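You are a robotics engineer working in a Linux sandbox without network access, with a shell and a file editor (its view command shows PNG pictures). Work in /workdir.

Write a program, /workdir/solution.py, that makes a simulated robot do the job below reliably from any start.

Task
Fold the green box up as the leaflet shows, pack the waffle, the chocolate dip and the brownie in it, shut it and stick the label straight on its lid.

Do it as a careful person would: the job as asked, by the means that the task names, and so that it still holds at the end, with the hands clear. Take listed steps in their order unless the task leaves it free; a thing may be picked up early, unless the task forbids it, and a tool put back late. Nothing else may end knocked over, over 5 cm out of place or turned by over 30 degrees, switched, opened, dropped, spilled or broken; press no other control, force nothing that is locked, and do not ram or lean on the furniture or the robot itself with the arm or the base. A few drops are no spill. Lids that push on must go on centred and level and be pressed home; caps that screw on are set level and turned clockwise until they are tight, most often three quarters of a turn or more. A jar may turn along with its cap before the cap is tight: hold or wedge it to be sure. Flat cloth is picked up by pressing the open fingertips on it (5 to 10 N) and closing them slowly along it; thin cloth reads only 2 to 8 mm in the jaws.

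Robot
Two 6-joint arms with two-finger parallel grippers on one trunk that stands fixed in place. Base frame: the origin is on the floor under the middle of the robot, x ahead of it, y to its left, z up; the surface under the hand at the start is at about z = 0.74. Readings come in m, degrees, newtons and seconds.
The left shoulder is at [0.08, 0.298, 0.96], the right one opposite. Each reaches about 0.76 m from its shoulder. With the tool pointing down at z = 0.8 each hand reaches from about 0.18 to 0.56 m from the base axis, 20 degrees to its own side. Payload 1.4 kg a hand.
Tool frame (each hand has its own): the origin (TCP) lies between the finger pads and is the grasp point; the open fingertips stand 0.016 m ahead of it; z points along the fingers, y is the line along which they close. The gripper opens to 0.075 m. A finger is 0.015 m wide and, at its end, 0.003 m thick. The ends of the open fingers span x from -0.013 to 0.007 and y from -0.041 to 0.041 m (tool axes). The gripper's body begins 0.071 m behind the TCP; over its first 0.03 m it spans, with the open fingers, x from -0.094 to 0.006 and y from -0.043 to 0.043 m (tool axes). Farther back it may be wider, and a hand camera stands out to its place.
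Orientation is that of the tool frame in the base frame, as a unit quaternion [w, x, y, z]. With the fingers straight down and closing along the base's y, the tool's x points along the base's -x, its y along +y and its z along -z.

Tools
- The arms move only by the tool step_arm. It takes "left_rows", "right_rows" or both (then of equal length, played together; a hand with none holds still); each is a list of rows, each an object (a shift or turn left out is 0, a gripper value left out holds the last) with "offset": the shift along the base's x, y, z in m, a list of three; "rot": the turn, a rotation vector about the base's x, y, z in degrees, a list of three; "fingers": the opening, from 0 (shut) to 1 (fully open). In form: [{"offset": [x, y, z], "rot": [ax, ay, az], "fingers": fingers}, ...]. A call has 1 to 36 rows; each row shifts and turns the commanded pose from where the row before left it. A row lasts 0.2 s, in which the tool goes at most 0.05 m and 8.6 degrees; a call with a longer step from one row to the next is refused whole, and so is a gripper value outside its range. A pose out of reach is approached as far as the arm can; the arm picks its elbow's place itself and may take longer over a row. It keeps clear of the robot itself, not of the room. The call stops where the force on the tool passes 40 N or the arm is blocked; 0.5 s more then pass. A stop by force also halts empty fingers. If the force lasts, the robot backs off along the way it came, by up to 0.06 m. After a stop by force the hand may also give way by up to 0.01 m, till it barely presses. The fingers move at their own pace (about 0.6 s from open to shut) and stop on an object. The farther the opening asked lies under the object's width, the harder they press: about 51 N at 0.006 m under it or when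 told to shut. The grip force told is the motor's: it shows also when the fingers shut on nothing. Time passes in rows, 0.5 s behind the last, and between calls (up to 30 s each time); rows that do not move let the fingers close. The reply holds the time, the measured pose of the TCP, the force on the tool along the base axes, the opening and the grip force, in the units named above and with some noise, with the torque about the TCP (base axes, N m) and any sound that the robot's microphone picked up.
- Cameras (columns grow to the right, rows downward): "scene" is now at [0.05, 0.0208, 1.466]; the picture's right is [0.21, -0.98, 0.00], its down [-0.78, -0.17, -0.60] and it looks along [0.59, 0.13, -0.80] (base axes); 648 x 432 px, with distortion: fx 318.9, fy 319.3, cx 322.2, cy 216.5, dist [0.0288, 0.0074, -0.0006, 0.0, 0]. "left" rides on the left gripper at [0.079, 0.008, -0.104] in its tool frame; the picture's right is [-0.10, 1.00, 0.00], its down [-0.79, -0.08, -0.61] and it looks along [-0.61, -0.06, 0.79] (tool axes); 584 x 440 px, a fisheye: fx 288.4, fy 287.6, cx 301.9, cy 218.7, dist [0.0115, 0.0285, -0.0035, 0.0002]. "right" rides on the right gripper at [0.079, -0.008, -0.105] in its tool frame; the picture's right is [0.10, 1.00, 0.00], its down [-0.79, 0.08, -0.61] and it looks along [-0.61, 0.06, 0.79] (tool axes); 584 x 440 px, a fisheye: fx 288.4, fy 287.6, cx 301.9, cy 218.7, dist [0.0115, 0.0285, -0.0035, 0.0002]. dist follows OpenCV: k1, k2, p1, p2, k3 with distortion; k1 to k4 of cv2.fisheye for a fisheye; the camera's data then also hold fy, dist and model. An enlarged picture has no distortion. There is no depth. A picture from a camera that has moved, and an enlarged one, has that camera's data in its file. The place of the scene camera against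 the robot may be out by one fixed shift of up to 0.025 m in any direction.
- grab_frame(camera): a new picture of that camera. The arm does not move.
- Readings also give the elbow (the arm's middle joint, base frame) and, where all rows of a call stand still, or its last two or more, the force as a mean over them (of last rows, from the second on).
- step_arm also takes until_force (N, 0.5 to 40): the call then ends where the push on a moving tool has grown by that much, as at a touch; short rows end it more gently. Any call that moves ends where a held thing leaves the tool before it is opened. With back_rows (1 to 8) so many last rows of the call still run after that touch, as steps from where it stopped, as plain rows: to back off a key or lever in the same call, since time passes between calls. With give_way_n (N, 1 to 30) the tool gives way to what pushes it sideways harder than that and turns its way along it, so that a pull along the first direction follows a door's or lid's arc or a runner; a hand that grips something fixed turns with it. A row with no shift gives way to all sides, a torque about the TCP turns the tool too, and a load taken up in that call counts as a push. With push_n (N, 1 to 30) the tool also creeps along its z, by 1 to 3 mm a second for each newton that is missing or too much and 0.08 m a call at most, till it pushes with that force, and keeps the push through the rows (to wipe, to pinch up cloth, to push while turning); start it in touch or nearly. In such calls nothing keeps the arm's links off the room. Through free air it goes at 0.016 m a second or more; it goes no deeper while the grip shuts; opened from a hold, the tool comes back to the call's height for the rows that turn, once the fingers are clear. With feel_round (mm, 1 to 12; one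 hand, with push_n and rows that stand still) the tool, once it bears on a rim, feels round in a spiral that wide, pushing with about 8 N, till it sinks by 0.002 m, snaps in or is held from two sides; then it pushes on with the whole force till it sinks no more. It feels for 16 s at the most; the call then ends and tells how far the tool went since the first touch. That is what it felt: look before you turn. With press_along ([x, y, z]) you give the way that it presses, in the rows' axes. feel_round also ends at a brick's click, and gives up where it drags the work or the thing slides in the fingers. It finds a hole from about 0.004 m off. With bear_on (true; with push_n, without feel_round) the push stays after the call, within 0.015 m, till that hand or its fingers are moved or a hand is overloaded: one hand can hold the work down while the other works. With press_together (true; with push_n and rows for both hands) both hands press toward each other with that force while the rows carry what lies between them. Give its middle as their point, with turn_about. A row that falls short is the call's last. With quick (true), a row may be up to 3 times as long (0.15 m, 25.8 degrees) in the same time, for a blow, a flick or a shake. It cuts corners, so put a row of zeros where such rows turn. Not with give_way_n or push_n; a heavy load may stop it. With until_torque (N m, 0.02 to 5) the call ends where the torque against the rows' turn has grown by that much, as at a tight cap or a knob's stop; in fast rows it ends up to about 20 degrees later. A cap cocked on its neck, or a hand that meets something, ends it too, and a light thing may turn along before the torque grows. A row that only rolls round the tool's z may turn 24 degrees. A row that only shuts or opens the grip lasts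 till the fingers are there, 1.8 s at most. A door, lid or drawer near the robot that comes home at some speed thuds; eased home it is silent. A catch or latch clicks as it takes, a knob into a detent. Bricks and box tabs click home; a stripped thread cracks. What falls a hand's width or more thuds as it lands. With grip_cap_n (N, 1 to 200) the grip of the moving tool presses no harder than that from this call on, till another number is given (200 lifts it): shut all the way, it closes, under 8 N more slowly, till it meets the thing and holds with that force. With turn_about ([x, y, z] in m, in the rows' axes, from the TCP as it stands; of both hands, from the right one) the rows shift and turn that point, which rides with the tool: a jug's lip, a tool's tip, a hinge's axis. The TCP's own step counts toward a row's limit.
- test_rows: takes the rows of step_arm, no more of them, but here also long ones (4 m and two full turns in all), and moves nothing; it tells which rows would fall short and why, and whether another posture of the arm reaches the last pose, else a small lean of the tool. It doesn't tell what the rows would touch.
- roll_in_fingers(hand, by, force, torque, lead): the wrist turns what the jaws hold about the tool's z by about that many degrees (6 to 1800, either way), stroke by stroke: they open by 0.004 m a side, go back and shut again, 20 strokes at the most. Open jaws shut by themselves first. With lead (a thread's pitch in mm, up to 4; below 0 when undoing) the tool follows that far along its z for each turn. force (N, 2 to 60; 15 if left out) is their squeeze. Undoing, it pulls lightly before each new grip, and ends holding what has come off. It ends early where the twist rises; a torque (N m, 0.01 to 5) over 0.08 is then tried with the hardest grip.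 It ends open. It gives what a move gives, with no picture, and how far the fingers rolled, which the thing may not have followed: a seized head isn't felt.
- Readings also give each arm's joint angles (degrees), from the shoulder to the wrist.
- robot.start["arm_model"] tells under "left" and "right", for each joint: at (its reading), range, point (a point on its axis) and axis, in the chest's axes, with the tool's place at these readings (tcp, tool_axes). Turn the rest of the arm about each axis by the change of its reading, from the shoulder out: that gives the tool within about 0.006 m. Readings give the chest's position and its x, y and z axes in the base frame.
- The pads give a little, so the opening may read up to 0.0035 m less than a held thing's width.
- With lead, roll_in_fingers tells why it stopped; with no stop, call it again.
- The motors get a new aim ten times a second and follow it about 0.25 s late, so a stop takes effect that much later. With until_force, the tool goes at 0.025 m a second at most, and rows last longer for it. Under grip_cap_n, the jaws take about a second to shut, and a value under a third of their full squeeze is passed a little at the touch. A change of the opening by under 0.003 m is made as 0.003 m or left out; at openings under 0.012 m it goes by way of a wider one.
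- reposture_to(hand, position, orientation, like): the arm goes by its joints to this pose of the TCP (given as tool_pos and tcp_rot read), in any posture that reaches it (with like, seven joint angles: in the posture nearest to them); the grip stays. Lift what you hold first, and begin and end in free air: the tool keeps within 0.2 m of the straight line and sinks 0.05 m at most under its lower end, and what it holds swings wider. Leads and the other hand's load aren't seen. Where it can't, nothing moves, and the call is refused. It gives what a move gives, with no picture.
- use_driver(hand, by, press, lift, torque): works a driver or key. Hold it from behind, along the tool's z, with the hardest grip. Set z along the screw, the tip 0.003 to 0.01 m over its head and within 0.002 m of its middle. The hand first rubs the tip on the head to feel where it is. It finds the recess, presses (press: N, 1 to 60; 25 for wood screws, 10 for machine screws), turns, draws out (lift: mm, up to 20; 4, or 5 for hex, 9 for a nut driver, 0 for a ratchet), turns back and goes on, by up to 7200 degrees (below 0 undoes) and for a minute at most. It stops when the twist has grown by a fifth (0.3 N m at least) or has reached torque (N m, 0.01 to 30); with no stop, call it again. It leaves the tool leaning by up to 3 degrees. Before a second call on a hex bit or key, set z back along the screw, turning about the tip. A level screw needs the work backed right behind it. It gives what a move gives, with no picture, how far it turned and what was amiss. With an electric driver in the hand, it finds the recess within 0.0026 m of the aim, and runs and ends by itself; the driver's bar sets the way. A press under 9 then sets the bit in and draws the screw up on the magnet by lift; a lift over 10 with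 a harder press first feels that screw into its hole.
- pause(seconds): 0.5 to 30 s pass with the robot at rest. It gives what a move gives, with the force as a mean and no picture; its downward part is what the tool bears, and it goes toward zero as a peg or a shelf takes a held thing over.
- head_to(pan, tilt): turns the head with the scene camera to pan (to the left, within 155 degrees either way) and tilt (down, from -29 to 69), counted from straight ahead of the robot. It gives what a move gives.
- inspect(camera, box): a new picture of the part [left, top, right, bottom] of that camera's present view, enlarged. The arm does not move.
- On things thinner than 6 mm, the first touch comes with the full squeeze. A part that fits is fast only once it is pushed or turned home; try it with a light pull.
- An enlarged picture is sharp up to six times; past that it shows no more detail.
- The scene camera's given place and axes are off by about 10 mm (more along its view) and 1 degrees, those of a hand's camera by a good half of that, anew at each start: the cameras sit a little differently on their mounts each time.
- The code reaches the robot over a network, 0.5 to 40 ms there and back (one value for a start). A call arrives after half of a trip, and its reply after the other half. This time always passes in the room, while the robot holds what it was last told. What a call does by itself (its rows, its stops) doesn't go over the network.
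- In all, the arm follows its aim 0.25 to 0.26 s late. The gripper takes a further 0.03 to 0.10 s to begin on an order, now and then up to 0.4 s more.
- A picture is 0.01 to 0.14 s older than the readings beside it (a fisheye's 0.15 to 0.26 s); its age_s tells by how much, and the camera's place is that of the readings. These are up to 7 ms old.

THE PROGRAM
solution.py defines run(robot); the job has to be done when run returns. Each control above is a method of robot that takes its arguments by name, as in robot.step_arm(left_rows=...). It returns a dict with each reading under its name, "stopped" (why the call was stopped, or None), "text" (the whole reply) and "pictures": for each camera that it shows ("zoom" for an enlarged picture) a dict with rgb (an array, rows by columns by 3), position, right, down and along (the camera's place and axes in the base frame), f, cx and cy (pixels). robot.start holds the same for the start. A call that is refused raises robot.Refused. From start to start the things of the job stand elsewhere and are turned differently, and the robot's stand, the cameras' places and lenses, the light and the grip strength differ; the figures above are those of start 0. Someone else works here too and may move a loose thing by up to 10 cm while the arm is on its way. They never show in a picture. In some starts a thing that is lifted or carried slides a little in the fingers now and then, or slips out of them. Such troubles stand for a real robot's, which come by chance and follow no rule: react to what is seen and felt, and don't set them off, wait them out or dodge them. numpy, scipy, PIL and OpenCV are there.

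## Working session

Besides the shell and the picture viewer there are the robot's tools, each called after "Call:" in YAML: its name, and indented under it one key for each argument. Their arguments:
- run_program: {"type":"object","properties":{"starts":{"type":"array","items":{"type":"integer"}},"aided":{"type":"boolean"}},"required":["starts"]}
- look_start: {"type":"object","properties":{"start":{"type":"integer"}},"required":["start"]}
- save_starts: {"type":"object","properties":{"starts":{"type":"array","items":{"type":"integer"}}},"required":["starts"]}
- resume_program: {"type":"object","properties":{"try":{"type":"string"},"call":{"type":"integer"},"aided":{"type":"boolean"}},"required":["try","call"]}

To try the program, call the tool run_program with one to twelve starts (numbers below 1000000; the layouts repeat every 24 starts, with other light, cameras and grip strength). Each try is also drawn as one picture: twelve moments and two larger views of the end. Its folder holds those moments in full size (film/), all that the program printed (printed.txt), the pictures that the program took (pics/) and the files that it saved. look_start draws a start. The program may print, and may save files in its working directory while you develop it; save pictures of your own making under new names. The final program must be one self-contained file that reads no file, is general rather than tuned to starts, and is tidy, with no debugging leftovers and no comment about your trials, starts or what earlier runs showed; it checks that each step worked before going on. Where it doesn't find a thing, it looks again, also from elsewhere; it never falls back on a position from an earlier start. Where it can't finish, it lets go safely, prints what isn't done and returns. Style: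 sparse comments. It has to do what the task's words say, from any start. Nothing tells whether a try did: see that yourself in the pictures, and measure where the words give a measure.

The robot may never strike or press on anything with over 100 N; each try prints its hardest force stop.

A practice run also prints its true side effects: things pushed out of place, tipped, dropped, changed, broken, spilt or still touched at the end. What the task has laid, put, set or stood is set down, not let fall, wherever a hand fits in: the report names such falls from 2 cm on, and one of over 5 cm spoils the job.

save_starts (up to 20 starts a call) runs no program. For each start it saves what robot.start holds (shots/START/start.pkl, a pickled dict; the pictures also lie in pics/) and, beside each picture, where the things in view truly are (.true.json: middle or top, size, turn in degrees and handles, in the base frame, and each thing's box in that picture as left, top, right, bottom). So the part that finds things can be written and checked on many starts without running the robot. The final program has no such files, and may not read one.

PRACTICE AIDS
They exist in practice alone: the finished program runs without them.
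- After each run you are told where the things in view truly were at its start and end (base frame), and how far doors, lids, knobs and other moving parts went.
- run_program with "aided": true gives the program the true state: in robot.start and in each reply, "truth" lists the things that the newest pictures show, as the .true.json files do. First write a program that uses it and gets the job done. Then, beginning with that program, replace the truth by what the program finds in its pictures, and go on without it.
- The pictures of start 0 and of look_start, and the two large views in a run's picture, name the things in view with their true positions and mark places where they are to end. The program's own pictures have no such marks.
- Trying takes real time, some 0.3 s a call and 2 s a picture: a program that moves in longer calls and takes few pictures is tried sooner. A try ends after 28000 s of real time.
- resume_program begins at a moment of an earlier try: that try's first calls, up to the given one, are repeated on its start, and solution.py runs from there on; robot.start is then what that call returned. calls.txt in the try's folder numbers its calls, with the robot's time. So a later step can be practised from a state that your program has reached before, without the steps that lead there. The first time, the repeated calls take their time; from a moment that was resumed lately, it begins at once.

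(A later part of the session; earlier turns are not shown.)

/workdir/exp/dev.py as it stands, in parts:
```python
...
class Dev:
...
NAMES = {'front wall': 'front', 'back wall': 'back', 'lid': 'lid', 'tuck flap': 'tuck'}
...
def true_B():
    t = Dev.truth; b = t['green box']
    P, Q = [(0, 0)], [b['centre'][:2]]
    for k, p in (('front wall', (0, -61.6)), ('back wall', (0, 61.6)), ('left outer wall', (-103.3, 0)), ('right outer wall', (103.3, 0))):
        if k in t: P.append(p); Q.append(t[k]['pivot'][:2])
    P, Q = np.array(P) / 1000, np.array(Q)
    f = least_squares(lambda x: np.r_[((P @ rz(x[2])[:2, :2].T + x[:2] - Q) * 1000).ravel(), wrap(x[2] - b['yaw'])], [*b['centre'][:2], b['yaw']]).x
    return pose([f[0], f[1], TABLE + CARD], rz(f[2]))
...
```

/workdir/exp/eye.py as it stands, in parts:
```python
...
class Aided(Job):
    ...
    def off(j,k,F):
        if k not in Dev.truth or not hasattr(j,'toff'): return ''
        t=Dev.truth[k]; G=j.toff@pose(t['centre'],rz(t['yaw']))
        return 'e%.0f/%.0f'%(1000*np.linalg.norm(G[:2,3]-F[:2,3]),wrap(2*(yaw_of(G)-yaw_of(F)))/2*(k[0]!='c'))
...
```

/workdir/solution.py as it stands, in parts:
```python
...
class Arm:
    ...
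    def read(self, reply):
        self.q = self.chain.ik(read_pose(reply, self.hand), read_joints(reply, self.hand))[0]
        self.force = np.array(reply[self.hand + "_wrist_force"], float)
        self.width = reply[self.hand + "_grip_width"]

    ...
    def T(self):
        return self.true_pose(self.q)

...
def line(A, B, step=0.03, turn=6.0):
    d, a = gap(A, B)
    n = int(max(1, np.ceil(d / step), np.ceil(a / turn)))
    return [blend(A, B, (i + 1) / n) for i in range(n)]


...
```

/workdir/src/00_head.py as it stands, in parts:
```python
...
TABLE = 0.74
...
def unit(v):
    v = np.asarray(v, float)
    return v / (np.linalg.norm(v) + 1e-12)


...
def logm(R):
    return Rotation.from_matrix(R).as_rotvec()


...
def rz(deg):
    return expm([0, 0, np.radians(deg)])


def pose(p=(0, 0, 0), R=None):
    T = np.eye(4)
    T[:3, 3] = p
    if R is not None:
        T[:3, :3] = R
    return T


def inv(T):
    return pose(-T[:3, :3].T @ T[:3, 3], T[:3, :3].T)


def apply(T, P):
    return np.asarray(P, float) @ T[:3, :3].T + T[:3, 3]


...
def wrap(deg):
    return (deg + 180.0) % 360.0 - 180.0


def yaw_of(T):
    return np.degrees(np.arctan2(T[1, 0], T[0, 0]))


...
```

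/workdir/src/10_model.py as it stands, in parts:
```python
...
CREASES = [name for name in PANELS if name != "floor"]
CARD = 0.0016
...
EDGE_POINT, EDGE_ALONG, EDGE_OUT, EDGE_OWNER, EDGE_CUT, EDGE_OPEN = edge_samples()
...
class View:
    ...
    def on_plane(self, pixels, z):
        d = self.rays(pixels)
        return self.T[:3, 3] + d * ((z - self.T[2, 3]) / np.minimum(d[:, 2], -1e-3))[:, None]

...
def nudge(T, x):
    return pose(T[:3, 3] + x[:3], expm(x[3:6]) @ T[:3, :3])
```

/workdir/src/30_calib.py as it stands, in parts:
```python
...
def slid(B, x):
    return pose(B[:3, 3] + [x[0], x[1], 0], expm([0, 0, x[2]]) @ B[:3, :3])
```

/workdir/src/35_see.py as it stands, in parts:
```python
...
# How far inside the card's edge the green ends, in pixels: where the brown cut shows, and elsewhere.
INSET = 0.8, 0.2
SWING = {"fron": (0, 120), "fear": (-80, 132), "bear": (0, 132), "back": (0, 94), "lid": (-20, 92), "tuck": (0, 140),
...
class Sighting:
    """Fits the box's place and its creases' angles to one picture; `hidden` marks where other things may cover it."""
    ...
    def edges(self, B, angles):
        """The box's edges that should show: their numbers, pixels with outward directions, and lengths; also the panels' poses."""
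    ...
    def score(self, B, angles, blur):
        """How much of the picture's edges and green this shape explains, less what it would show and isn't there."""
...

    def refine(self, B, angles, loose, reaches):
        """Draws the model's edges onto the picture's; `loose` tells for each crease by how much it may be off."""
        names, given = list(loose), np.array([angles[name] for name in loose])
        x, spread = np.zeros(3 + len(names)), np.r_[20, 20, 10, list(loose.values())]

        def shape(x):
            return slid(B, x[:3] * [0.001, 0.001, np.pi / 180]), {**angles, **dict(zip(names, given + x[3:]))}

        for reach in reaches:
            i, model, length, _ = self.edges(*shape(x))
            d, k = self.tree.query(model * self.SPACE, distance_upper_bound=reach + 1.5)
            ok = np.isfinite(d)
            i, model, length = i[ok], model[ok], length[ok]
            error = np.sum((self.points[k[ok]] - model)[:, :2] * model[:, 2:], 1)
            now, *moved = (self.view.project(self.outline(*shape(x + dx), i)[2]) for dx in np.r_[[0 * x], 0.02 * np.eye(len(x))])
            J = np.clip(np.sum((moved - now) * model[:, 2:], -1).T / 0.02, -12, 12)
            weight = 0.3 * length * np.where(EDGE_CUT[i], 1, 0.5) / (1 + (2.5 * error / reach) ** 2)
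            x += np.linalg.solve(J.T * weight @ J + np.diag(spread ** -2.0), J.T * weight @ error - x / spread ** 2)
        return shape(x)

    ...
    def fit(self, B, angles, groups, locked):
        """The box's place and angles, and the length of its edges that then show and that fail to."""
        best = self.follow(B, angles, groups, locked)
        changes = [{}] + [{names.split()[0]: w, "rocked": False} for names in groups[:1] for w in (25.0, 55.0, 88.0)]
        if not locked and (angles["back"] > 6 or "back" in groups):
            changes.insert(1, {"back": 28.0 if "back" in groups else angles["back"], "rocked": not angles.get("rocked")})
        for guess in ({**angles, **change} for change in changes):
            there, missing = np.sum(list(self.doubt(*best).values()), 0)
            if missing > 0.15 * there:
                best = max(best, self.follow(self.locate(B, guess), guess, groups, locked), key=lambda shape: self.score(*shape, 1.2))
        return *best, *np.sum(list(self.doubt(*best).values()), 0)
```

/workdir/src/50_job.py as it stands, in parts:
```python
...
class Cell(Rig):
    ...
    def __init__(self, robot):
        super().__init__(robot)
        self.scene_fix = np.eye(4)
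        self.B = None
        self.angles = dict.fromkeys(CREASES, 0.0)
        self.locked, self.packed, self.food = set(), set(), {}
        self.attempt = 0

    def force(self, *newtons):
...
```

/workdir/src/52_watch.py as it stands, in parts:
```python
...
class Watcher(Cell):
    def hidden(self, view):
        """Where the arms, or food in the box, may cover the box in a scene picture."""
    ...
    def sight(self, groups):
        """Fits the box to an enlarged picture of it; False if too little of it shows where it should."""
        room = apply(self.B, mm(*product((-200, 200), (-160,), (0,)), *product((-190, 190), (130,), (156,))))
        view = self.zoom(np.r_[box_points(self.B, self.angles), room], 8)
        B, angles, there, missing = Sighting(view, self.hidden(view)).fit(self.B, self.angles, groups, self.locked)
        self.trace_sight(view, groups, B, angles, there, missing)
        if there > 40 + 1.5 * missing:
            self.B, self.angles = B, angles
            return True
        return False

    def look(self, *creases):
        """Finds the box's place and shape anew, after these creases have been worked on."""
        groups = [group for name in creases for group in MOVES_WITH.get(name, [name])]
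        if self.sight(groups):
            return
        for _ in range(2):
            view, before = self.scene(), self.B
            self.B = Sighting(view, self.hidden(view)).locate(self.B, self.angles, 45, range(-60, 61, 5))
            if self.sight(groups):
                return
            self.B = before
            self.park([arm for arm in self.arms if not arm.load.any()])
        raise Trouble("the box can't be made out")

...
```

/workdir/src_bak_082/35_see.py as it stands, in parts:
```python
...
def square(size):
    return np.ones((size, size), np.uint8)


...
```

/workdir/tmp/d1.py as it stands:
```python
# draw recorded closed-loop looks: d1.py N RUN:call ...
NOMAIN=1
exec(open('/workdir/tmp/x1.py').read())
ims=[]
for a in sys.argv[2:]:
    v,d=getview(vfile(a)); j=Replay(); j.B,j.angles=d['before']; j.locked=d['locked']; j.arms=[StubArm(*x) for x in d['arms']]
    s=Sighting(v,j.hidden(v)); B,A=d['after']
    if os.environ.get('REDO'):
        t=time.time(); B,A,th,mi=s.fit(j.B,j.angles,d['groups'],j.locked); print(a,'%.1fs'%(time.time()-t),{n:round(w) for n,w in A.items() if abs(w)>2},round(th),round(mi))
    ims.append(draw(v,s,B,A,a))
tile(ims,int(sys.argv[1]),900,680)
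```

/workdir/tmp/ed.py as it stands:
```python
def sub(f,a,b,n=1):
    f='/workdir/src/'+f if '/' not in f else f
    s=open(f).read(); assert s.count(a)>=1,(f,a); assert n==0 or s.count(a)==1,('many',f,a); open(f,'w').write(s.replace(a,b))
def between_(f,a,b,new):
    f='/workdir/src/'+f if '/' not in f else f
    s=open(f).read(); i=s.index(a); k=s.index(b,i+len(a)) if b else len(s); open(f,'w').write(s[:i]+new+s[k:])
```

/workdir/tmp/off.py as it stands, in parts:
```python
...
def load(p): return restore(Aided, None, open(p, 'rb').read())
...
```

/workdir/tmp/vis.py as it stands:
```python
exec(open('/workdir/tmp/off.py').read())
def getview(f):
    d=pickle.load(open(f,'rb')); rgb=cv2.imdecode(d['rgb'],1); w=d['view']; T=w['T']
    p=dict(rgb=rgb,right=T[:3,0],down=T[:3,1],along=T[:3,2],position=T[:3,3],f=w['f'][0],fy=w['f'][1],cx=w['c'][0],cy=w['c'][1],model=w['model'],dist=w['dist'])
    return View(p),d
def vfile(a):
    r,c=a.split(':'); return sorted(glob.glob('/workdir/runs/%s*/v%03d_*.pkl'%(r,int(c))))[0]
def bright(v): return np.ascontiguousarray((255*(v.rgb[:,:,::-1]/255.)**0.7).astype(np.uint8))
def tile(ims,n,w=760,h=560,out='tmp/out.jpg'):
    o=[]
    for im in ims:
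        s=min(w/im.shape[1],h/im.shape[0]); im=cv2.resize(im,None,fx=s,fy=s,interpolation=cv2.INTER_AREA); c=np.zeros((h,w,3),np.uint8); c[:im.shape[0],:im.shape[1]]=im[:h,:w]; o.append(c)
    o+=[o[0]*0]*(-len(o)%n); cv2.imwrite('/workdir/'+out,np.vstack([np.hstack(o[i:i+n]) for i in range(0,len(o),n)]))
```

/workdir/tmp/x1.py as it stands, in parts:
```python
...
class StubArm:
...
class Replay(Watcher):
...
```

```bash
cd /workdir && python3 - <<'E'
exec(open('/workdir/tmp/ed.py').read())
sub('src/35_see.py','''    def refine(self, B, angles, loose, reaches):
        """Draws the model's edges onto the picture's; `loose` tells for each crease by how much it may be off."""
        names, given = list(loose), np.array([angles[name] for name in loose])
        x, spread = np.zeros(3 + len(names)), np.r_[20, 20, 10, list(loose.values())]

        def shape(x):
            return slid(B, x[:3] * [0.001, 0.001, np.pi / 180]), {**angles, **dict(zip(names, given + x[3:]))}
''','''    def refine(self, B, angles, loose, reaches, free=(0, 1, 5)):
        """Draws the model's edges onto the picture's; `loose` tells for each crease by how much it may be off."""
        names, given = list(loose), np.array([angles[name] for name in loose])
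        moves = np.diag(np.repeat([0.001, np.pi / 180], 3))[list(free)]
        x, spread = np.zeros(len(free) + len(names)), np.r_[[15] * len(free), list(loose.values())]

        def shape(x):
            return nudge(B, x[:len(free)] @ moves), {**angles, **dict(zip(names, given + x[len(free):]))}
''')
sub('src/35_see.py','''if not locked and (angles''','''if not locked & {"outerL", "outerR"} and (angles''')
E
cat > tmp/l1.py <<'E'
NOMAIN=1
exec(open('/workdir/tmp/x1.py').read())
for run in sys.argv[1:]:
    fix=None
    for f in sorted(glob.glob('runs/%s/v*.pkl'%run))[:17]:
        v,d=getview(f)
        if d['tag']!='look' or max(map(abs,d['after'][1].values()))>3: continue
        j=Replay(); j.B,j.angles=d['after']; j.arms=[StubArm(*x) for x in d['arms']]
        s=Sighting(v,j.hidden(v)); A=dict.fromkeys(CREASES,0.)
        B=s.refine(j.B,A,{},(5,3,2,2),range(6))[0]
        out='%s %s dz %.1f rot %s score %.0f->%.0f'%(os.path.basename(f),np.round(B[:2,3]*1000),(B[2,3]-j.B[2,3])*1000,np.round(np.degrees(logm(B[:3,:3]@j.B[:3,:3].T)),2).tolist(),s.score(j.B,A,1.2),s.score(B,A,1.2))
        if fix is None: fix=pose([*B[:2,3],TABLE+CARD],rz(yaw_of(B)))@inv(B)
        C=fix@B; print(out,'| after fix dz %.1f tilt %s'%((C[2,3]-TABLE-CARD)*1000,np.round(np.degrees(C[:2,2]),2).tolist()))
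E
OMP_NUM_THREADS=1 python3 tmp/l1.py 083_start40 083_start62
```

```text
v043_001.pkl [481.  35.] dz 4.8 rot [0.13, -0.04, 0.01] score 9048->9239 | after fix dz 0.0 tilt [0.0, -0.0]
v044_002.pkl [483.  36.] dz 4.8 rot [0.11, -0.03, 0.0] score 9031->9234 | after fix dz 0.0 tilt [0.01, 0.02]
v075_005.pkl [483.  36.] dz 4.9 rot [0.11, -0.01, 0.0] score 9009->9211 | after fix dz 0.1 tilt [0.03, 0.01]
v091_007.pkl [541.  53.] dz 5.6 rot [0.07, 0.25, -0.03] score 8824->8975 | after fix dz 0.7 tilt [0.29, 0.06]
v106_009.pkl [489.  38.] dz 6.9 rot [-0.1, 0.51, -0.1] score 9992->10231 | after fix dz 2.1 tilt [0.55, 0.22]
v118_011.pkl [434.  68.] dz 6.5 rot [-0.3, 0.63, -0.12] score 13804->14114 | after fix dz 1.6 tilt [0.67, 0.42]
v128_013.pkl [421.  74.] dz 6.5 rot [-0.36, 0.64, -0.09] score 14486->14815 | after fix dz 1.6 tilt [0.68, 0.48]
v134_015.pkl [421.  74.] dz 5.7 rot [-0.22, 0.6, -0.04] score 12957->13225 | after fix dz 0.9 tilt [0.63, 0.35]
v043_001.pkl [504. -61.] dz 3.2 rot [0.12, -0.15, 0.08] score 15486->15691 | after fix dz 0.0 tilt [-0.0, 0.0]
v044_002.pkl [506. -60.] dz 3.1 rot [0.11, -0.18, 0.07] score 15243->15463 | after fix dz -0.1 tilt [-0.03, 0.02]
v080_005.pkl [506. -60.] dz 3.1 rot [0.12, -0.17, 0.07] score 15245->15467 | after fix dz -0.1 tilt [-0.02, 0.01]
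v093_007.pkl [474. -35.] dz 3.4 rot [-0.72, -0.44, -0.1] score 9672->9888 | after fix dz 0.3 tilt [-0.29, 0.84]
v105_009.pkl [433.   5.] dz 6.8 rot [-0.82, 0.25, -0.08] score 9059->9353 | after fix dz 3.7 tilt [0.4, 0.94]
v120_011.pkl [423.  40.] dz 6.5 rot [-0.31, 0.58, -0.1] score 14021->14371 | after fix dz 3.3 tilt [0.73, 0.43]
v130_013.pkl [420.  48.] dz 6.4 rot [-0.29, 0.58, -0.1] score 15087->15486 | after fix dz 3.2 tilt [0.73, 0.42]
v136_016.pkl [420.  48.] dz 6.4 rot [-0.27, 0.59, -0.09] score 15236->15640 | after fix dz 3.3 tilt [0.74, 0.39]
```

```bash
cd /workdir && cat > tmp/l2.py <<'E'
NOMAIN=1
exec(open('/workdir/tmp/x1.py').read())
ims=[]
for f in ['runs/083_start40/v043_001.pkl','runs/083_start40/v128_013.pkl','runs/083_start62/v043_001.pkl','runs/083_start62/v130_013.pkl']:
    v,d=getview(f); j=Replay(); j.B,j.angles=d['after']; j.arms=[StubArm(*x) for x in d['arms']]
    s=Sighting(v,j.hidden(v)); A=dict.fromkeys(CREASES,0.)
    i,m,l,_=s.edges(j.B,A); dd,k=s.tree.query(m*s.SPACE); e=np.sum((s.points[k]-m)[:,:2]*m[:,2:],1)
    P0=v.on_plane(m[:,:2],TABLE+CARD); P1=v.on_plane(m[:,:2]+e[:,None]*m[:,2:],TABLE+CARD)
    E=np.sum(((P1-P0)@j.B[:3,:3])*EDGE_OUT[i],1)*1000
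    im=np.full((520,560,3),255,np.uint8)
    def px(p): return (int(280+p[0]*1000),int(350-p[1]*1000))
    for a,o,x,q in zip(EDGE_POINT[i],EDGE_OUT[i],E,dd):
        cv2.circle(im,px(a),1,(0,0,0),-1)
        if q<8: cv2.line(im,px(a),px(a+o*x*0.012),(0,0,255) if x>0 else (255,0,0),1)
    eye=apply(inv(j.B),v.T[:3,3]); cv2.arrowedLine(im,px([0,0]),px(unit(eye[:2])*0.05),(0,150,0),2)
    cv2.putText(im,'%s %.1fpx/mm'%(f[5:],v.f[0]/np.linalg.norm(eye)/1000),(5,15),0,0.5,(0,0,0),1); ims.append(im)
cv2.imwrite('tmp/out.png',np.vstack([np.hstack(ims[:2]),np.hstack(ims[2:])]))
E
OMP_NUM_THREADS=1 python3 tmp/l2.py
```

```text
(no output)
```

View /workdir/tmp/out.png

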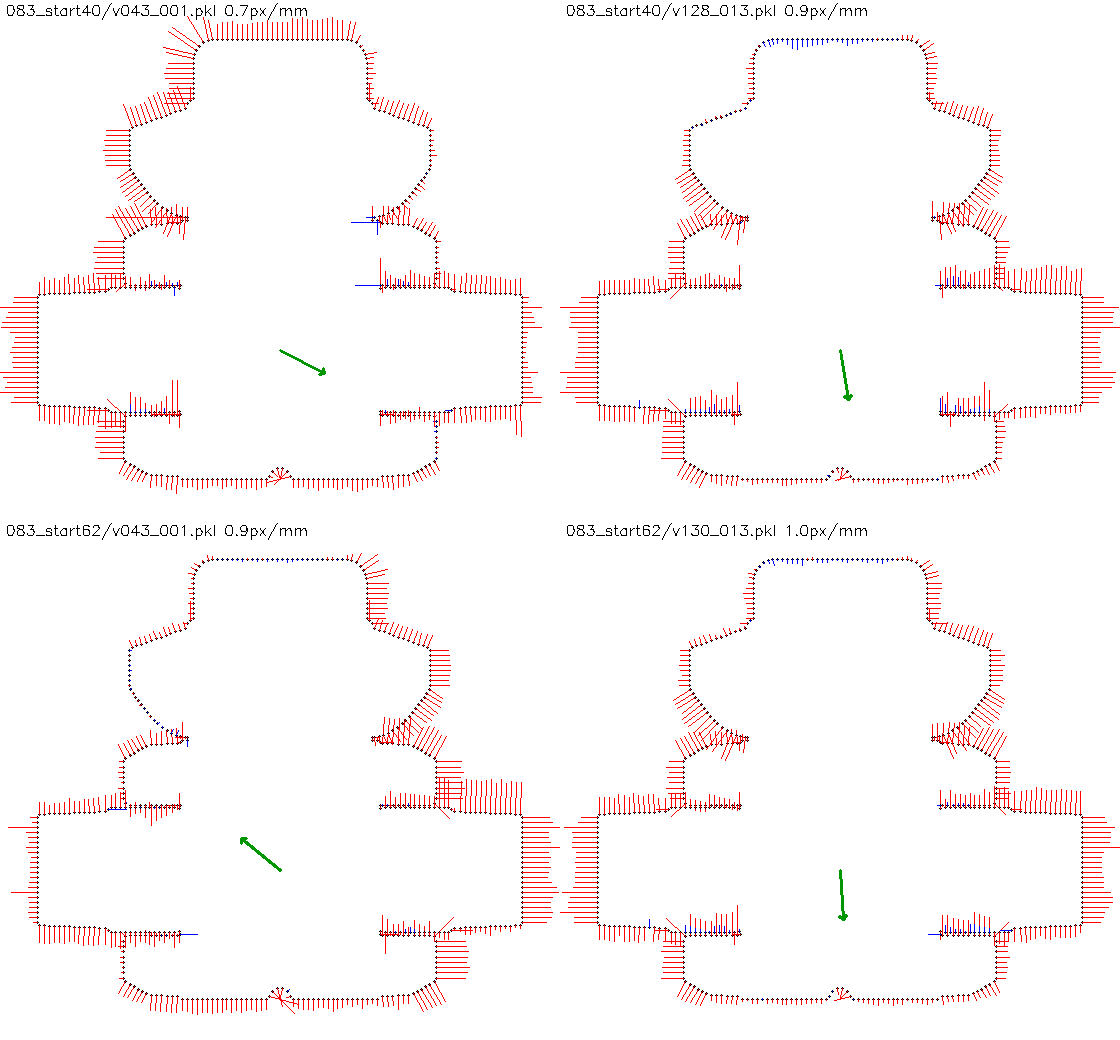

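```bash
cd /workdir && cp src_bak_084/35_see.py src/35_see.py && python3 - <<'E'
exec(open('/workdir/tmp/ed.py').read())
sub('src/35_see.py','''if not locked and (angles''','''if not locked & {"outerL", "outerR"} and (angles''')
E
cat > tmp/l3.py <<'E'
NOMAIN=1
exec(open('/workdir/tmp/x1.py').read())
import builtins
for run in sorted(glob.glob('runs/08[23]*')):
    out=[]
    fs=[f for f in sorted(glob.glob(run+'/v*.pkl'))]
    for f in fs[::max(1,len(fs)//6)]:
        v,d=getview(f)
        if not d['tag'].startswith('look'): continue
        j=Replay(); j.B,j.angles=d.get('after',(d['B'],d['angles'])); j.arms=[StubArm(*x) for x in d['arms']]; j.locked=d.get('locked',set())
        s=Sighting(v,j.hidden(v)); B,A=s.refine(j.B,j.angles,{n:3. for n in CREASES if abs(j.angles[n])>6},(6,4,2.5))
        INSET=(0,0); i,m,l,_=s.edges(B,A); INSET=(1,0); m1=s.edges(B,A)[1]; st=np.abs(m1-m).max(1)>0.1; INSET=(0.8,0.2)
        dd,k=s.tree.query(m*s.SPACE); e=np.sum((s.points[k]-m)[:,:2]*m[:,2:],1); ok=(dd<4)&EDGE_CUT[i]
        out.append('%.1f:%.1f/%.1f'%(v.f[0]/np.linalg.norm(v.T[:3,3]-B[:3,3])/1000,np.median(e[ok&st]),np.median(e[ok&~st])))
    print(run[5:],*out)
E
OMP_NUM_THREADS=1 python3 tmp/l3.py
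```

```text
082_start40 0.7:-0.3/0.7 0.7:-0.4/0.5 0.7:-0.3/0.6 0.8:-0.2/0.5 0.9:-0.2/0.6 0.9:-0.1/0.6 0.9:-0.3/0.8
082_start62 0.9:-0.1/0.7 0.9:-0.1/0.6 0.8:-0.3/0.5 0.7:-0.3/0.7 0.9:-0.1/0.8 1.0:-0.1/0.8 1.0:-0.2/0.6
083_start40 0.7:-0.2/0.7 0.7:-0.2/0.6 0.9:-0.1/0.7 1.0:-0.4/0.6 1.0:-0.4/-0.0 1.0:-0.7/0.3 0.8:-0.7/0.5
083_start62 0.9:-0.1/0.7 1.0:-0.2/0.6 1.0:-0.6/0.1 1.0:-0.7/-0.1
```

```bash
cd /workdir && python3 - <<'E'
exec(open('/workdir/tmp/ed.py').read())
sub('src/35_see.py','INSET = 0.8, 0.2','INSET = 0.45, -0.3')
sub('src/52_watch.py','.fit(self.B, self.angles, groups, self.locked)','.fit(self.B, self.angles, groups, self.locked | self.flat)')
sub('src/52_watch.py','''        if self.sight(groups):
            return
        for _ in range(2):''','''        self.flat -= {*" ".join(groups).split()}
        if self.sight(groups):
            return
        for _ in range(2):''')
sub('src/50_job.py','''        self.attempt = 0
''','''        self.flat = {"wingL", "wingR", "tuck"}
        self.attempt = 0
''')
E
cat > tmp/rg.py <<'E'
# refit the recorded closed-loop looks of runs in sequence with the current code: rg.py RUN_startS [from to]
NOMAIN=1
exec(open('/workdir/tmp/x1.py').read())
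if os.environ.get('INSET'): INSET=eval(os.environ['INSET'])
run=sys.argv[1]; a,b=map(int,sys.argv[2:4]) if len(sys.argv)>2 else (0,9999)
flat={'wingL','wingR','tuck'}; E=[]; A=None; t0=time.process_time()
for f in sorted(glob.glob('runs/%s/v*.pkl'%run),key=lambda f:int(f[-7:-4])):
    d=pickle.load(open(f,'rb'))
    if d['tag']!='look': continue
    flat-={*' '.join(d['groups']).split()}
    if not a<=d['call']<=b: continue
    v,d=getview(f); j=Replay(); j.B,j.angles=d['before']; j.locked=d['locked']; j.arms=[StubArm(*x) for x in d['arms']]
    if A: j.angles={n:(90. if n in j.locked else A[n]) for n in A if n in CREASES}|{'rocked':A.get('rocked') and not j.locked}
    j.angles.update(dict.fromkeys(flat,0.))
    B,A,th,mi=Sighting(v,j.hidden(v)).fit(j.B,j.angles,d['groups'],j.locked|flat)
    T={n:d['truth'][k]['now'] for k,n in NAMES.items() if k in d['truth']}
    e=np.zeros(3)
    if 'green box' in d['truth']:
        Dev.truth=d['truth']; Bt=d['toff']@true_B(); e=np.r_[(B[:2,3]-Bt[:2,3])*1000,wrap(yaw_of(B)-yaw_of(Bt))]; E.append(e)
    bad=['%s=%.0f/%.0f'%(n,A[n],T[n]) for n in T if n not in j.locked and abs(A[n]-T[n])>(4 if n in ('front','back','lid') or n in ' '.join(d['groups']) else 9)]
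    if bad or np.abs(e).max()>3.5: print(d['call'],d['groups'],np.round(e,1),*bad,'%.0f/%.0f'%(th,mi))
print(run,'rms',np.sqrt(np.mean(np.square(E),0)).round(2),'cpu %.0f'%(time.process_time()-t0),len(E))
E
grep -n "true_B\|Dev" tmp/vis.py | head -5; export OMP_NUM_THREADS=1; (python3 tmp/rg.py 083_start40 > tmp/a.txt 2>&1 &) ; python3 tmp/rg.py 083_start62 > tmp/b.txt 2>&1; cut -c1-130 tmp/a.txt tmp/b.txt
```

```text
317 ['back'] [ 0.7  1.8 -0.5] bearL=96/108 1200/130
319 ['back'] [ 0.4  1.7 -0.3] bearL=96/110 1280/171
321 ['back'] [ 0.4  1.5 -0.2] bearL=96/112 1256/168
349 ['outerR topR innerR'] [ 1.9  2.  -0.1] fearL=99/88 956/86
358 ['outerR topR innerR'] [ 1.7  2.  -0.1] bearL=96/115 985/96
367 ['outerR topR innerR'] [ 1.9  1.7 -0.2] bearL=96/122 937/67
406 ['outerR topR innerR'] [ 1.9  2.3 -0.4] bearL=96/115 855/62
083_start40 rms [1.1 1.  0.3] cpu 21 30
203 ['front', 'fearL', 'fearR'] [1.1 1.3 0.1] bearL=106/96 1074/133
243 ['front', 'fearL', 'fearR'] [ 0.7 -0.5  0.4] front=72/64 bearL=107/96 1380/224
268 [] [ 0.2 -1.   0.7] front=71/63 1446/189
283 ['front', 'fearL', 'fearR'] [ 0.5 -0.5  0.5] bearL=105/96 1508/88
292 ['fearL'] [ 0.5 -0.6  0.6] bearL=105/96 1518/86
402 ['bearR'] [ 1.2 -1.5  0.3] bearR=114/95 1198/153
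412 ['fearR'] [ 1.2 -1.6  0.3] fearR=98/92 bearR=114/95 1214/154
427 ['outerR topR'] [ 1.1 -1.   0.3] bearR=114/95 1232/137
439 ['outerR topR'] [ 1.6 -0.5  0.3] bearR=113/95 1186/141
450 ['front', 'fearL', 'fearR'] [ 1.1 -0.8  0.3] fearR=96/92 bearR=113/95 1163/140
461 [] [ 0.8 -0.6  0.3] bearR=113/95 1202/85
486 ['back'] [2.1 2.3 0.9] bearR=111/95 1229/246
489 ['back'] [0.5 4.  1.7] bearR=114/95 1111/278
491 ['back'] [1.3 3.8 1.8] bearR=114/95 1105/283
494 ['back'] [1.1 3.8 1.9] 1141/247
497 ['back'] [1.1 3.7 1.4] 1172/202
500 ['back'] [1.  3.7 1.2] 1194/174
502 ['back'] [1.  3.6 1.1] 1173/196
505 ['back'] [1.  3.9 1. ] 1183/177
507 ['back'] [1.2 4.1 1.2] 1213/139
520 ['back', 'bearL'] [1.3 1.2 0.8] bearL=105/96 1599/252
527 [] [-0.6  0.4  0.6] bearL=105/96 fearR=92/73 bearR=108/95 1079/118
547 ['back'] [2.1 2.5 1.3] bearR=105/95 1063/160
575 ['outerL topL'] [ 6.  -2.8 -2.5] 1039/324
591 ['outerL topL innerL'] [ 6.9 -3.3 -3.1] innerL=71/109 835/290
601 ['outerL topL innerL'] [ 4.6 -1.7 -0.9] innerL=95/108 1023/96
083_start62 rms [1.7 1.9 0.8] cpu 91 74
```

```bash
cd /workdir && awk -F'[][]' '$2>=470 && $2<=628' runs/083_start62/log.txt | grep -v "TEXT\|wall [0-9]" | sed 's/tilt 0 |//' | cut -c1-200 | head -70; OMP_NUM_THREADS=1 python3 tmp/d1.py 2 083_start62:489 083_start62:575
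```

```text
[486] look back [433, 44] -88  F=84 B=68/92! lid=6/-1 tuck=102 feL=95 beL=97/107! wL=26/0! oL=36 tL=29/26 feR=93 beR=109/95! wR=66 oR=34 tR=28  1015/423 
[489] look back [431, 44] -88  F=85 B=67/92! lid=6/-1 tuck=103 feL=96/93 beL=97/107! wL=56/0! oL=36 tL=29/26 feR=88 beR=108/95! wR=72 oR=34 tR=27  812/562 BAD
[491] look back [431, 44] -87  F=85 B=65/92! lid=9/-1! tuck=103 feL=97/93 beL=97/107! wL=57/0! oL=36 tL=29/26 feR=71 beR=111/95! wR=67 oR=34 tR=27  829/548 BAD
[494] look back [431, 44] -87  F=85 B=68/92! lid=5/-1 tuck=104 feL=95 beL=97/107! wL=69/0! oL=36 tL=29/26 feR=71 beR=109/95! wR=66 oR=34 tR=27  844/518 
[497] look back [429, 44] -87  F=85 B=69/92! lid=4/-1 tuck=102 feL=97/93 beL=97/106 wL=69/0! oL=36 tL=29/26 feR=70 beR=111/95! wR=72 oR=34 tR=27  827/517 
[500] look back [427, 45] -87  F=85 B=68/92! lid=6/-1 tuck=100 feL=101/93 beL=97/105 wL=68/0! oL=36 tL=29/26 feR=70 beR=111/95! wR=63 oR=34 tR=27  808/545 BAD
[502] look back [428, 45] -87  F=84 B=72/92! tuck=102 feL=97/93 beL=97/105 wL=70/0! oL=36 tL=29/26 feR=70 beR=114/95! wR=75 oR=34 tR=28  857/489 
[505] look back [425, 45] -86  F=85 B=71/92! lid=3/-1 tuck=100 feL=97/92 beL=97/105 wL=64/0! oL=36 tL=29/26 feR=69 beR=109/95! wR=63 oR=35 tR=27  821/532 BAD
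[507] look back [426, 45] -86  F=84 B=74/92! lid=-2 tuck=102 feL=97/92 beL=97/105 wL=69/0! oL=36 tL=29/26 feR=69 beR=111/95! wR=63 oR=33 tR=29  836/506 
[510] look back [425, 45] -86  F=84 B=71/92! lid=4/-1 tuck=99 feL=99/92 beL=97/106 wL=59/0! oL=36 tL=29/26 feR=67 beR=114/95! wR=67 oR=34 tR=28  834/524 
[513] look back [424, 45] -86  F=84 B=73/92! tuck=100 feL=99/92 beL=97/107! wL=64/0! oL=36 tL=29/26 feR=69 beR=113/95! wR=77 oR=35 tR=27  836/495 
[520] look back,bearL [406, 46] -84  F=85 B=45 tuck=8 feL=95/74! beL=106/96! wL=23 oL=35 tL=27 feR=76 beR=114 oR=34 tR=25  1612/249 
[527] look  [405, 46] -84  F=85 B=44 tuck=18 feL=94/74! beL=107/96! wL=20 oL=36 tL=25 feR=82/73 beR=114/95! oR=34 tR=25  1061/128 
[547] look back [406, 48] -82 ERR[1, 3, 1] F=85 B=93/92 lid=-4 tuck=5 feL=96/74! beL=107 wL=20/0! oL=36 tL=25 feR=79 beR=106/95! oR=33 tR=24  1033/178 
[549] look back [405, 48] -82 ERR[1, 4, 1] F=85 B=88/89 lid=-2 tuck=4 feL=79/74 beL=107 wL=20/0! oL=36/33 tL=26 feR=85 beR=105/95! oR=34 tR=22  1220/257 
[551] CKPT free call 551
[553] roll box [0.398, 0.052, 0.744] -82 tilt 1 | feL=74 beL=101 oL=33 tL=25 feR=87 beR=95 oR=76 tR=31 iR=6 wR=1 r tip [135.7  11.   92.7] err [ 0.8 -7.  -3.8] F [ 2. -4.  2.] w62
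[554] roll box [0.396, 0.053, 0.743] -82 tilt 1 | feL=74 beL=102 oL=33 tL=25 feR=91 beR=95 oR=90 tR=47 iR=11 wR=-1 r tip [93.9  8.  71.9] err [ -1.7 -10.   -4.6] F [ 3. -4.  4.] w62
[555] roll box [0.394, 0.057, 0.741] -82  feL=74 beL=102 oL=33 tL=25 feR=92 beR=101 oR=91 tR=49 iR=12 wR=-2 r tip [84.8  8.6 71.1] err [-2.2 -9.4  1.1] F [ 9. -5.  6.] w48
[556] roll box [0.393, 0.058, 0.741] -82  feL=74 beL=103 oL=33 tL=25 feR=94 beR=105 oR=91 tR=76 iR=19 wR=-2 r tip [86.7  8.6 59.9] err [-3.5 -9.4 -2. ] F [6. 2. 7.] w33
[557] roll box [0.393, 0.058, 0.741] -82  feL=76 beL=103 oL=33 tL=25 iL=4 feR=94 beR=97 oR=90 tR=87 iR=51 r tip [82.6  8.4 38.3] err [-4.2 -9.6 -6.6] F [ 5. -1.  6.] w35
[558] roll box [0.393, 0.059, 0.742] -82  feL=77 beL=103 oL=33 tL=25 iL=4 feR=89 beR=93 oR=89 tR=92 iR=52 r tip [77.4  5.4 13.5] err [-11.2 -12.6  -6.8] F [ 2. -2.  2.] w51
[561] shut box [0.393, 0.061, 0.742] -82  feL=78 beL=102 oL=33 tL=25 iL=4 feR=90 beR=90 oR=90 tR=70 iR=110 r tip [92.9  7.3 12.9] err [  4.2 -10.7  -7.4] F [ 4. -0.  5.] w10
[564] down 0 box [0.392, 0.057, 0.741] -82  feL=78 beL=102 oL=33 tL=25 iL=4 feR=90 beR=90 oR=90 tR=69 iR=111 r tip [98.1  5.  13.9] err [ -1.9 -13.   -8.1] F [-7.  2. 11.] w10
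[566] leaned 2 box [0.392, 0.057, 0.741] -82  feL=78 beL=102 oL=33 tL=25 iL=4 feR=90 beR=90 oR=90 tR=80 iR=99 r tip [101.1   7.9  14.5] err [  1.1 -22.1  -2.5] F [-2. -2.  8.] w11
[567] palm 2 box [0.392, 0.057, 0.741] -82  feL=79 beL=102 oL=33 tL=25 iL=4 feR=90 beR=90 oR=90 tR=86 iR=93 r tip [98.9 10.  13.4] err [ -1.1 -20.    3.4] F [-1. -7. 30.] w11
[568] palm 2 box [0.392, 0.057, 0.741] -82  feL=79 beL=102 oL=33 tL=25 iL=4 feR=90 beR=90 oR=90 tR=86 iR=93 r tip [99.9  7.   9.2] err [ -0.1 -23.   -0.8] F [-1. -7. 36.] w11
[575] look outerL topL [404, 47] -86 ERR[6, -2, -2] F=90/87 B=87 feL=76 beL=105/96! oL=32 tL=23  1005/367 
[575] CKPT right call 575
[577] roll box [0.393, 0.056, 0.755] -82 tilt 8 | beL=96 oL=78 tL=29 iL=6 feR=90 beR=90 oR=90 tR=89 iR=91 l tip [-131.4   14.5   98.3] err [ 3.5 -3.5  1.8] F [-3. -3.  1.] w62
[578] roll box [0.393, 0.056, 0.755] -82 tilt 8 | feL=90 beL=96 oL=90 tL=52 iL=11 feR=90 beR=90 oR=90 tR=89 iR=91 l tip [-94.   17.7  82.1] err [ 1.5 -0.3  5.6] F [-4. -3.  4.] w62
[579] roll box [0.395, 0.055, 0.755] -83 tilt 7 | feL=94 beL=96 oL=90 tL=55 iL=13 feR=90 beR=90 oR=90 tR=89 iR=91 l tip [-86.   22.   83.7] err [ 0.9  4.  13.6] F [-13.  -5.   8.] w48
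[580] roll box [0.396, 0.054, 0.753] -83 tilt 6 | feL=96 beL=96 oL=90 tL=93 iL=13 feR=90 beR=90 oR=90 tR=89 iR=92 l tip [-88.3  22.   71.5] err [1.9 4.  9.6] F [-7.  2.  7.] w35
[581] roll box [0.396, 0.052, 0.752] -83 tilt 6 | feL=94 beL=95 oL=90 tL=99 iL=40 feR=90 beR=90 oR=90 tR=89 iR=92 l tip [-82.8  21.   50.1] err [4.  3.  5.2] F [-7. -2.  8.] w36
[582] roll box [0.394, 0.052, 0.752] -82 tilt 6 | feL=93 beL=94 oL=90 tL=99 iL=46 feR=90 beR=90 oR=90 tR=89 iR=92 l tip [-77.9  17.8  22.9] err [10.8 -0.2  2.6] F [-4. -3.  3.] w50
[585] shut box [0.394, 0.052, 0.752] -82 tilt 6 | feL=93 beL=94 oL=90 tL=85 iL=80 feR=90 beR=90 oR=90 tR=89 iR=92 l tip [-87.9  16.9  24.3] err [ 0.7 -1.1  4. ] F [-4. -1. 10.] w27
[585] trying the side wall is not between the jaws
[591] look outerL topL innerL [405, 41] -86 ERR[7, -4, -3] F=91 B=87 tuck=3 feL=81 beL=80 oL=89 tL=85 iL=102/109  800/290 
[593] roll box [0.397, 0.053, 0.761] -84 tilt 11 | feL=90 beL=90 oL=90 tL=69 iL=109 feR=90 beR=90 oR=90 tR=90 iR=90 l tip [-82.6  19.2  81.7] err [1.4 1.2 5.2] F [-5. -3.  2.] w70
[594] roll box [0.396, 0.053, 0.758] -84 tilt 9 | feL=90 beL=90 oL=90 tL=69 iL=109 feR=90 beR=90 oR=90 tR=90 iR=91 l tip [-88.7  16.6  68.1] err [-1.7 -1.4 -1.9] F [-8. -0.  5.] w48
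[595] STOPPED stopped in row 4 (left hand): the held thing left the tool; the commanded pose is now the measured one
[596] roll box [0.39, 0.052, 0.747] -80 tilt 3 | feL=90 beL=90 oL=90 tL=70 iL=108 feR=90 beR=90 oR=90 tR=90 iR=91 l tip [-95.6  -5.3  46.6] err [ -5.4 -23.3 -15.3] F [-4.  2.  1.] w34
[596] trying the side doesn't roll in
[601] look outerL topL innerL [400, 43] -82 ERR[4, -2, -1] F=90 B=87 tuck=3 feL=81 beL=80 oL=87 tL=87 iL=94/108!  936/69 
[603] roll box [0.391, 0.052, 0.746] -80 tilt 2 | feL=90 beL=90 oL=90 tL=69 iL=108 feR=90 beR=90 oR=90 tR=90 iR=91 l tip [-83.5  12.6  76.9] err [ 0.5 -5.4  0.4] F [-7. -3.  2.] w71
[604] roll box [0.393, 0.05, 0.745] -81 tilt 2 | feL=90 beL=90 oL=90 tL=69 iL=108 feR=90 beR=90 oR=90 tR=90 iR=91 l tip [-87.3  13.4  66. ] err [-0.4 -4.6 -4. ] F [-8. -0.  6.] w48
[605] roll box [0.392, 0.049, 0.744] -80 tilt 1 | feL=90 beL=90 oL=90 tL=59 iL=66 feR=90 beR=90 oR=90 tR=90 iR=91 l tip [-91.8   4.4  50.2] err [ -1.6 -13.6 -11.7] F [-2.  3.  0.] w36
[606] roll box [0.392, 0.049, 0.743] -80 tilt 1 | feL=90 beL=90 oL=90 tL=70 iL=75 feR=90 beR=90 oR=90 tR=90 iR=91 l tip [-86.4   1.2  32.7] err [  0.4 -16.8 -12.2] F [-6. -3.  4.] w35
[607] roll box [0.392, 0.048, 0.744] -81 tilt 1 | feL=90 beL=90 oL=90 tL=70 iL=79 feR=90 beR=90 oR=90 tR=90 iR=91 l tip [-84.4   7.3  11.8] err [  4.2 -10.7  -8.6] F [-6. -3.  1.] w50
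[610] shut box [0.394, 0.048, 0.745] -81 tilt 2 | feL=90 beL=90 oL=90 tL=68 iL=112 feR=90 beR=90 oR=90 tR=90 iR=90 l tip [-99.4  10.3  14.1] err [-10.8  -7.7  -6.3] F [-6. -0.  7.] w16
[612] STOPPED stopped in row 4 (left hand): the held thing left the tool; the commanded pose is now the measured one
[614] down 0 box [0.391, 0.049, 0.742] -80  feL=90 beL=90 oL=90 tL=78 iL=102 feR=90 beR=90 oR=90 tR=89 iR=91 l tip [-100.8    7.4   12.3] err [ -0.8 -10.6  -9.7] F [ 2.  1. 11.] w9
[616] leaned 2 box [0.394, 0.048, 0.742] -81  feL=90 beL=90 oL=90 tL=80 iL=100 feR=90 beR=90 oR=90 tR=89 iR=91 l tip [-99.4  14.3   9.9] err [  0.6 -15.7  -7.1] F [ 0. -4.  8.] w10
[617] palm 2 box [0.396, 0.047, 0.742] -82  feL=90 beL=90 oL=90 tL=91 iL=90 feR=90 beR=90 oR=90 tR=89 iR=91 l tip [-99.2  20.7  12.7] err [ 0.8 -9.3  2.7] F [-5. -7. 28.] w10
[618] palm 2 box [0.396, 0.047, 0.742] -82  feL=90 beL=90 oL=90 tL=91 iL=90 feR=90 beR=90 oR=90 tR=89 iR=91 l tip [-100.7   21.2   10.6] err [-0.7 -8.8  0.6] F [-5. -6. 35.] w10
[628] look  [401, 40] -81 ERR[3, 2, 1]  1125/139 
[628] CKPT lock_sides call 628
[628] == turn_for_packing
```

View /workdir/tmp/out.jpg

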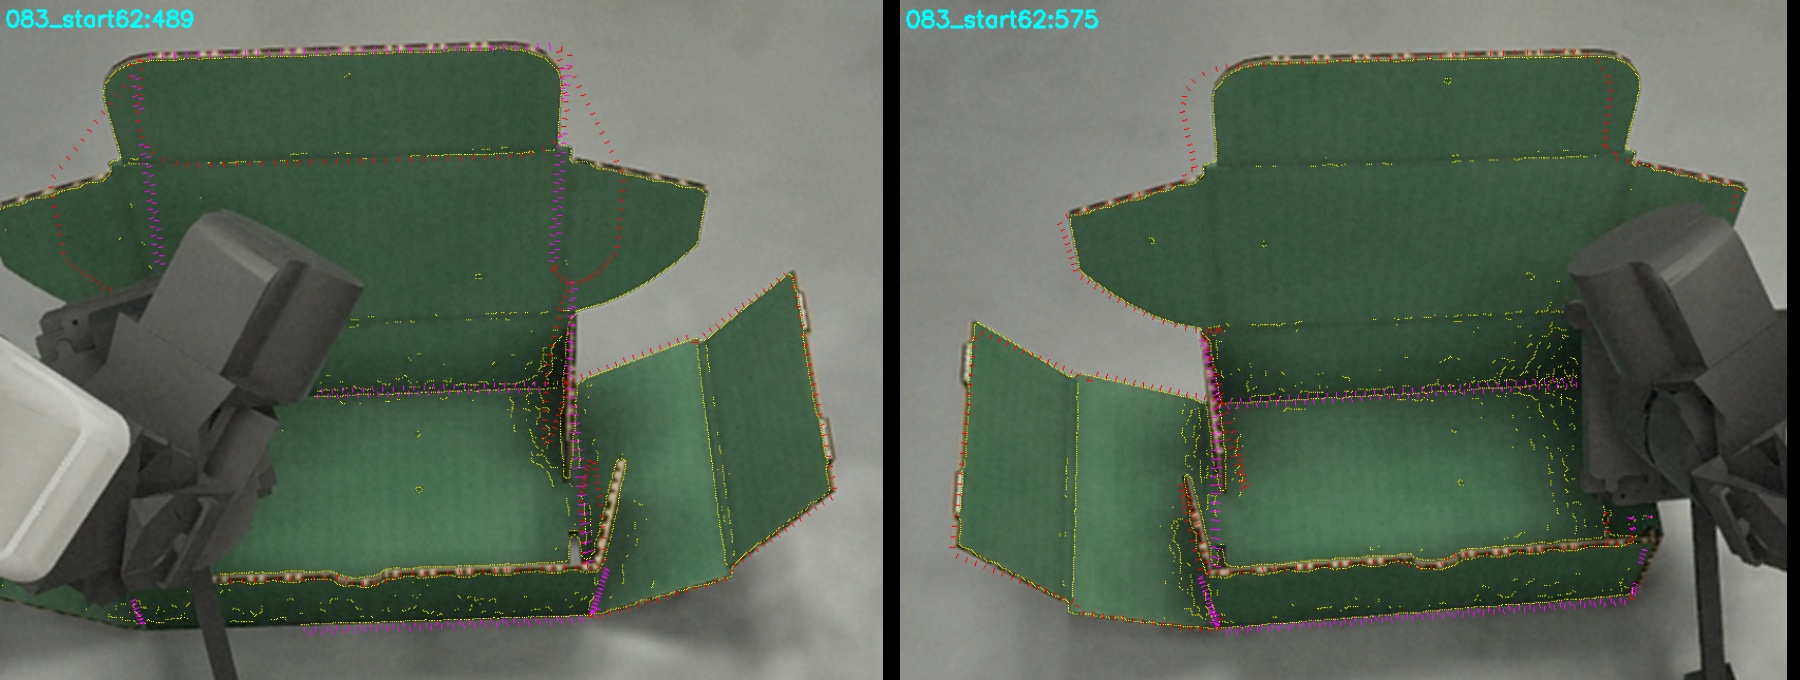

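```bash
cd /workdir && for d in runs/079* runs/080* runs/081* runs/083*; do t=$(grep -a "\] roll box.* l tip" $d/log.txt | grep -o "tilt [0-9]*" | cut -d' ' -f2 | head -6 | tr '\n' ' '); [ -n "$t" ] && echo "$(basename $d): $t"; done; python3 tmp/mv.py 083_start62 564 578 | grep " r " | cut -c1-170; cat tmp/mv.py
```

```text
079_start0: 0 0 0 0 0 0 
079_start13: 0 0 0 0 0 0 
079_start16: 1 0 0 0 0 0 
079_start19: 0 0 0 0 0 0 
079_start6: 0 0 0 0 0 0 
079_start9: 0 0 0 0 0 0 
080_start28: 0 0 0 0 0 0 
080_start30: 0 0 0 0 0 0 
080_start37: 0 0 0 0 0 0 
080_start47: 2 2 1 0 0 0 
081_start40: 2 2 2 1 0 1 
081_start45: 4 4 4 3 2 2 
081_start53: 0 0 0 0 0 0 
081_start55: 1 0 0 0 0 0 
081_start62: 0 0 0 0 0 0 
083_start62: 8 8 7 6 6 6 
564 r tips [102.    4.6  13.6] lag [ 1.8 13.   8.1] F [-7.  2. 11.] q [ 40  33 119  -7 104  27] 
565 r tips [102.2   4.5  13.5] lag [ 1.6 13.1  8.2] F [-8.  2. 13.] q [ 40  33 119  -7 104  27] 
566 r tips [105.7   7.6  14.1] [94.6  7.5 14.8] lag [-1.3 22.1  2.5] F [-2. -2.  8.] q [ 41  32 125 -20 107  27] iR=99 tR=80
567 r tips [103.5   9.7  13.1] [92.5  9.5 13.8] lag [ 0.9 20.  -3.4] F [-1. -7. 30.] q [ 41  33 126 -20 107  26] iR=93 tR=86 feL=79
568 r tips [104.5   6.7   8.9] [93.4  6.5  9.5] lag [-0.1 23.   0.8] F [-1. -7. 36.] q [ 41  34 126 -20 107  26] 
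569 r tips [102.2   8.6  15.1] [88.3  8.5 16.9] lag [ 3.7 -2.  -6.8] F [-6.  4. 12.] q [ 40  32 128 -23 105  29] 
570 r tips [102.2   8.6  15.2] [88.8  8.4 16.8] lag [ 3.5 -1.9 -6.8] F [-7.  5. 12.] q [ 40  32 127 -23 105  28] 
577 r tips [101.7   7.6  15.7] lag [ 1.6 -1.  -7.1] F [ 2. -0. 11.] q [ 39  32 129 -25 103  28] tL=29 iL=6 oL=78
578 r tips [102.7   7.8  15.6] lag [ 0.6 -1.2 -7. ] F [ 2. -0. 11.] q [ 39  32 129 -25 104  29] tL=52 oL=90 iL=11
exec(open('/workdir/tmp/off.py').read())
run,a,b=sys.argv[1],int(sys.argv[2]),int(sys.argv[3]); d=glob.glob('runs/%s*'%run)[0]
j=load(d+'/ck_end.pkl'); M=pickle.load(open(d+'/moves.pkl','rb'))
vs=sorted(glob.glob(d+'/v*.pkl')); v=[f for f in vs if int(os.path.basename(f)[1:4])<=a]; B=pickle.load(open(v[-1],'rb'))['B'] if v else j.B
for m in M:
    if len(m)>8 and a<=m[8]<=b:
        arm=j.left if m[0]=='left' else j.right; arm.way=m[7]; arm.strain=m[10]
        q=arm.chain.ik(m[2],m[3])[0]; T=inv(B)@arm.true_pose(q); G=inv(B)@m[9]
        tips=[apply(T,TIP+[0,s*m[11]/2,0])*1000 for s in (-1,1)]
        print(m[8],m[0][0],'tips',*np.round(tips,1)[:1+(m[11]>0.01)],'lag',np.round((apply(G,TIP)-apply(T,TIP))*1000,1),'F',np.round(B[:3,:3].T@m[4]),'q',np.round(np.degrees(q)).astype(int),m[12])
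```

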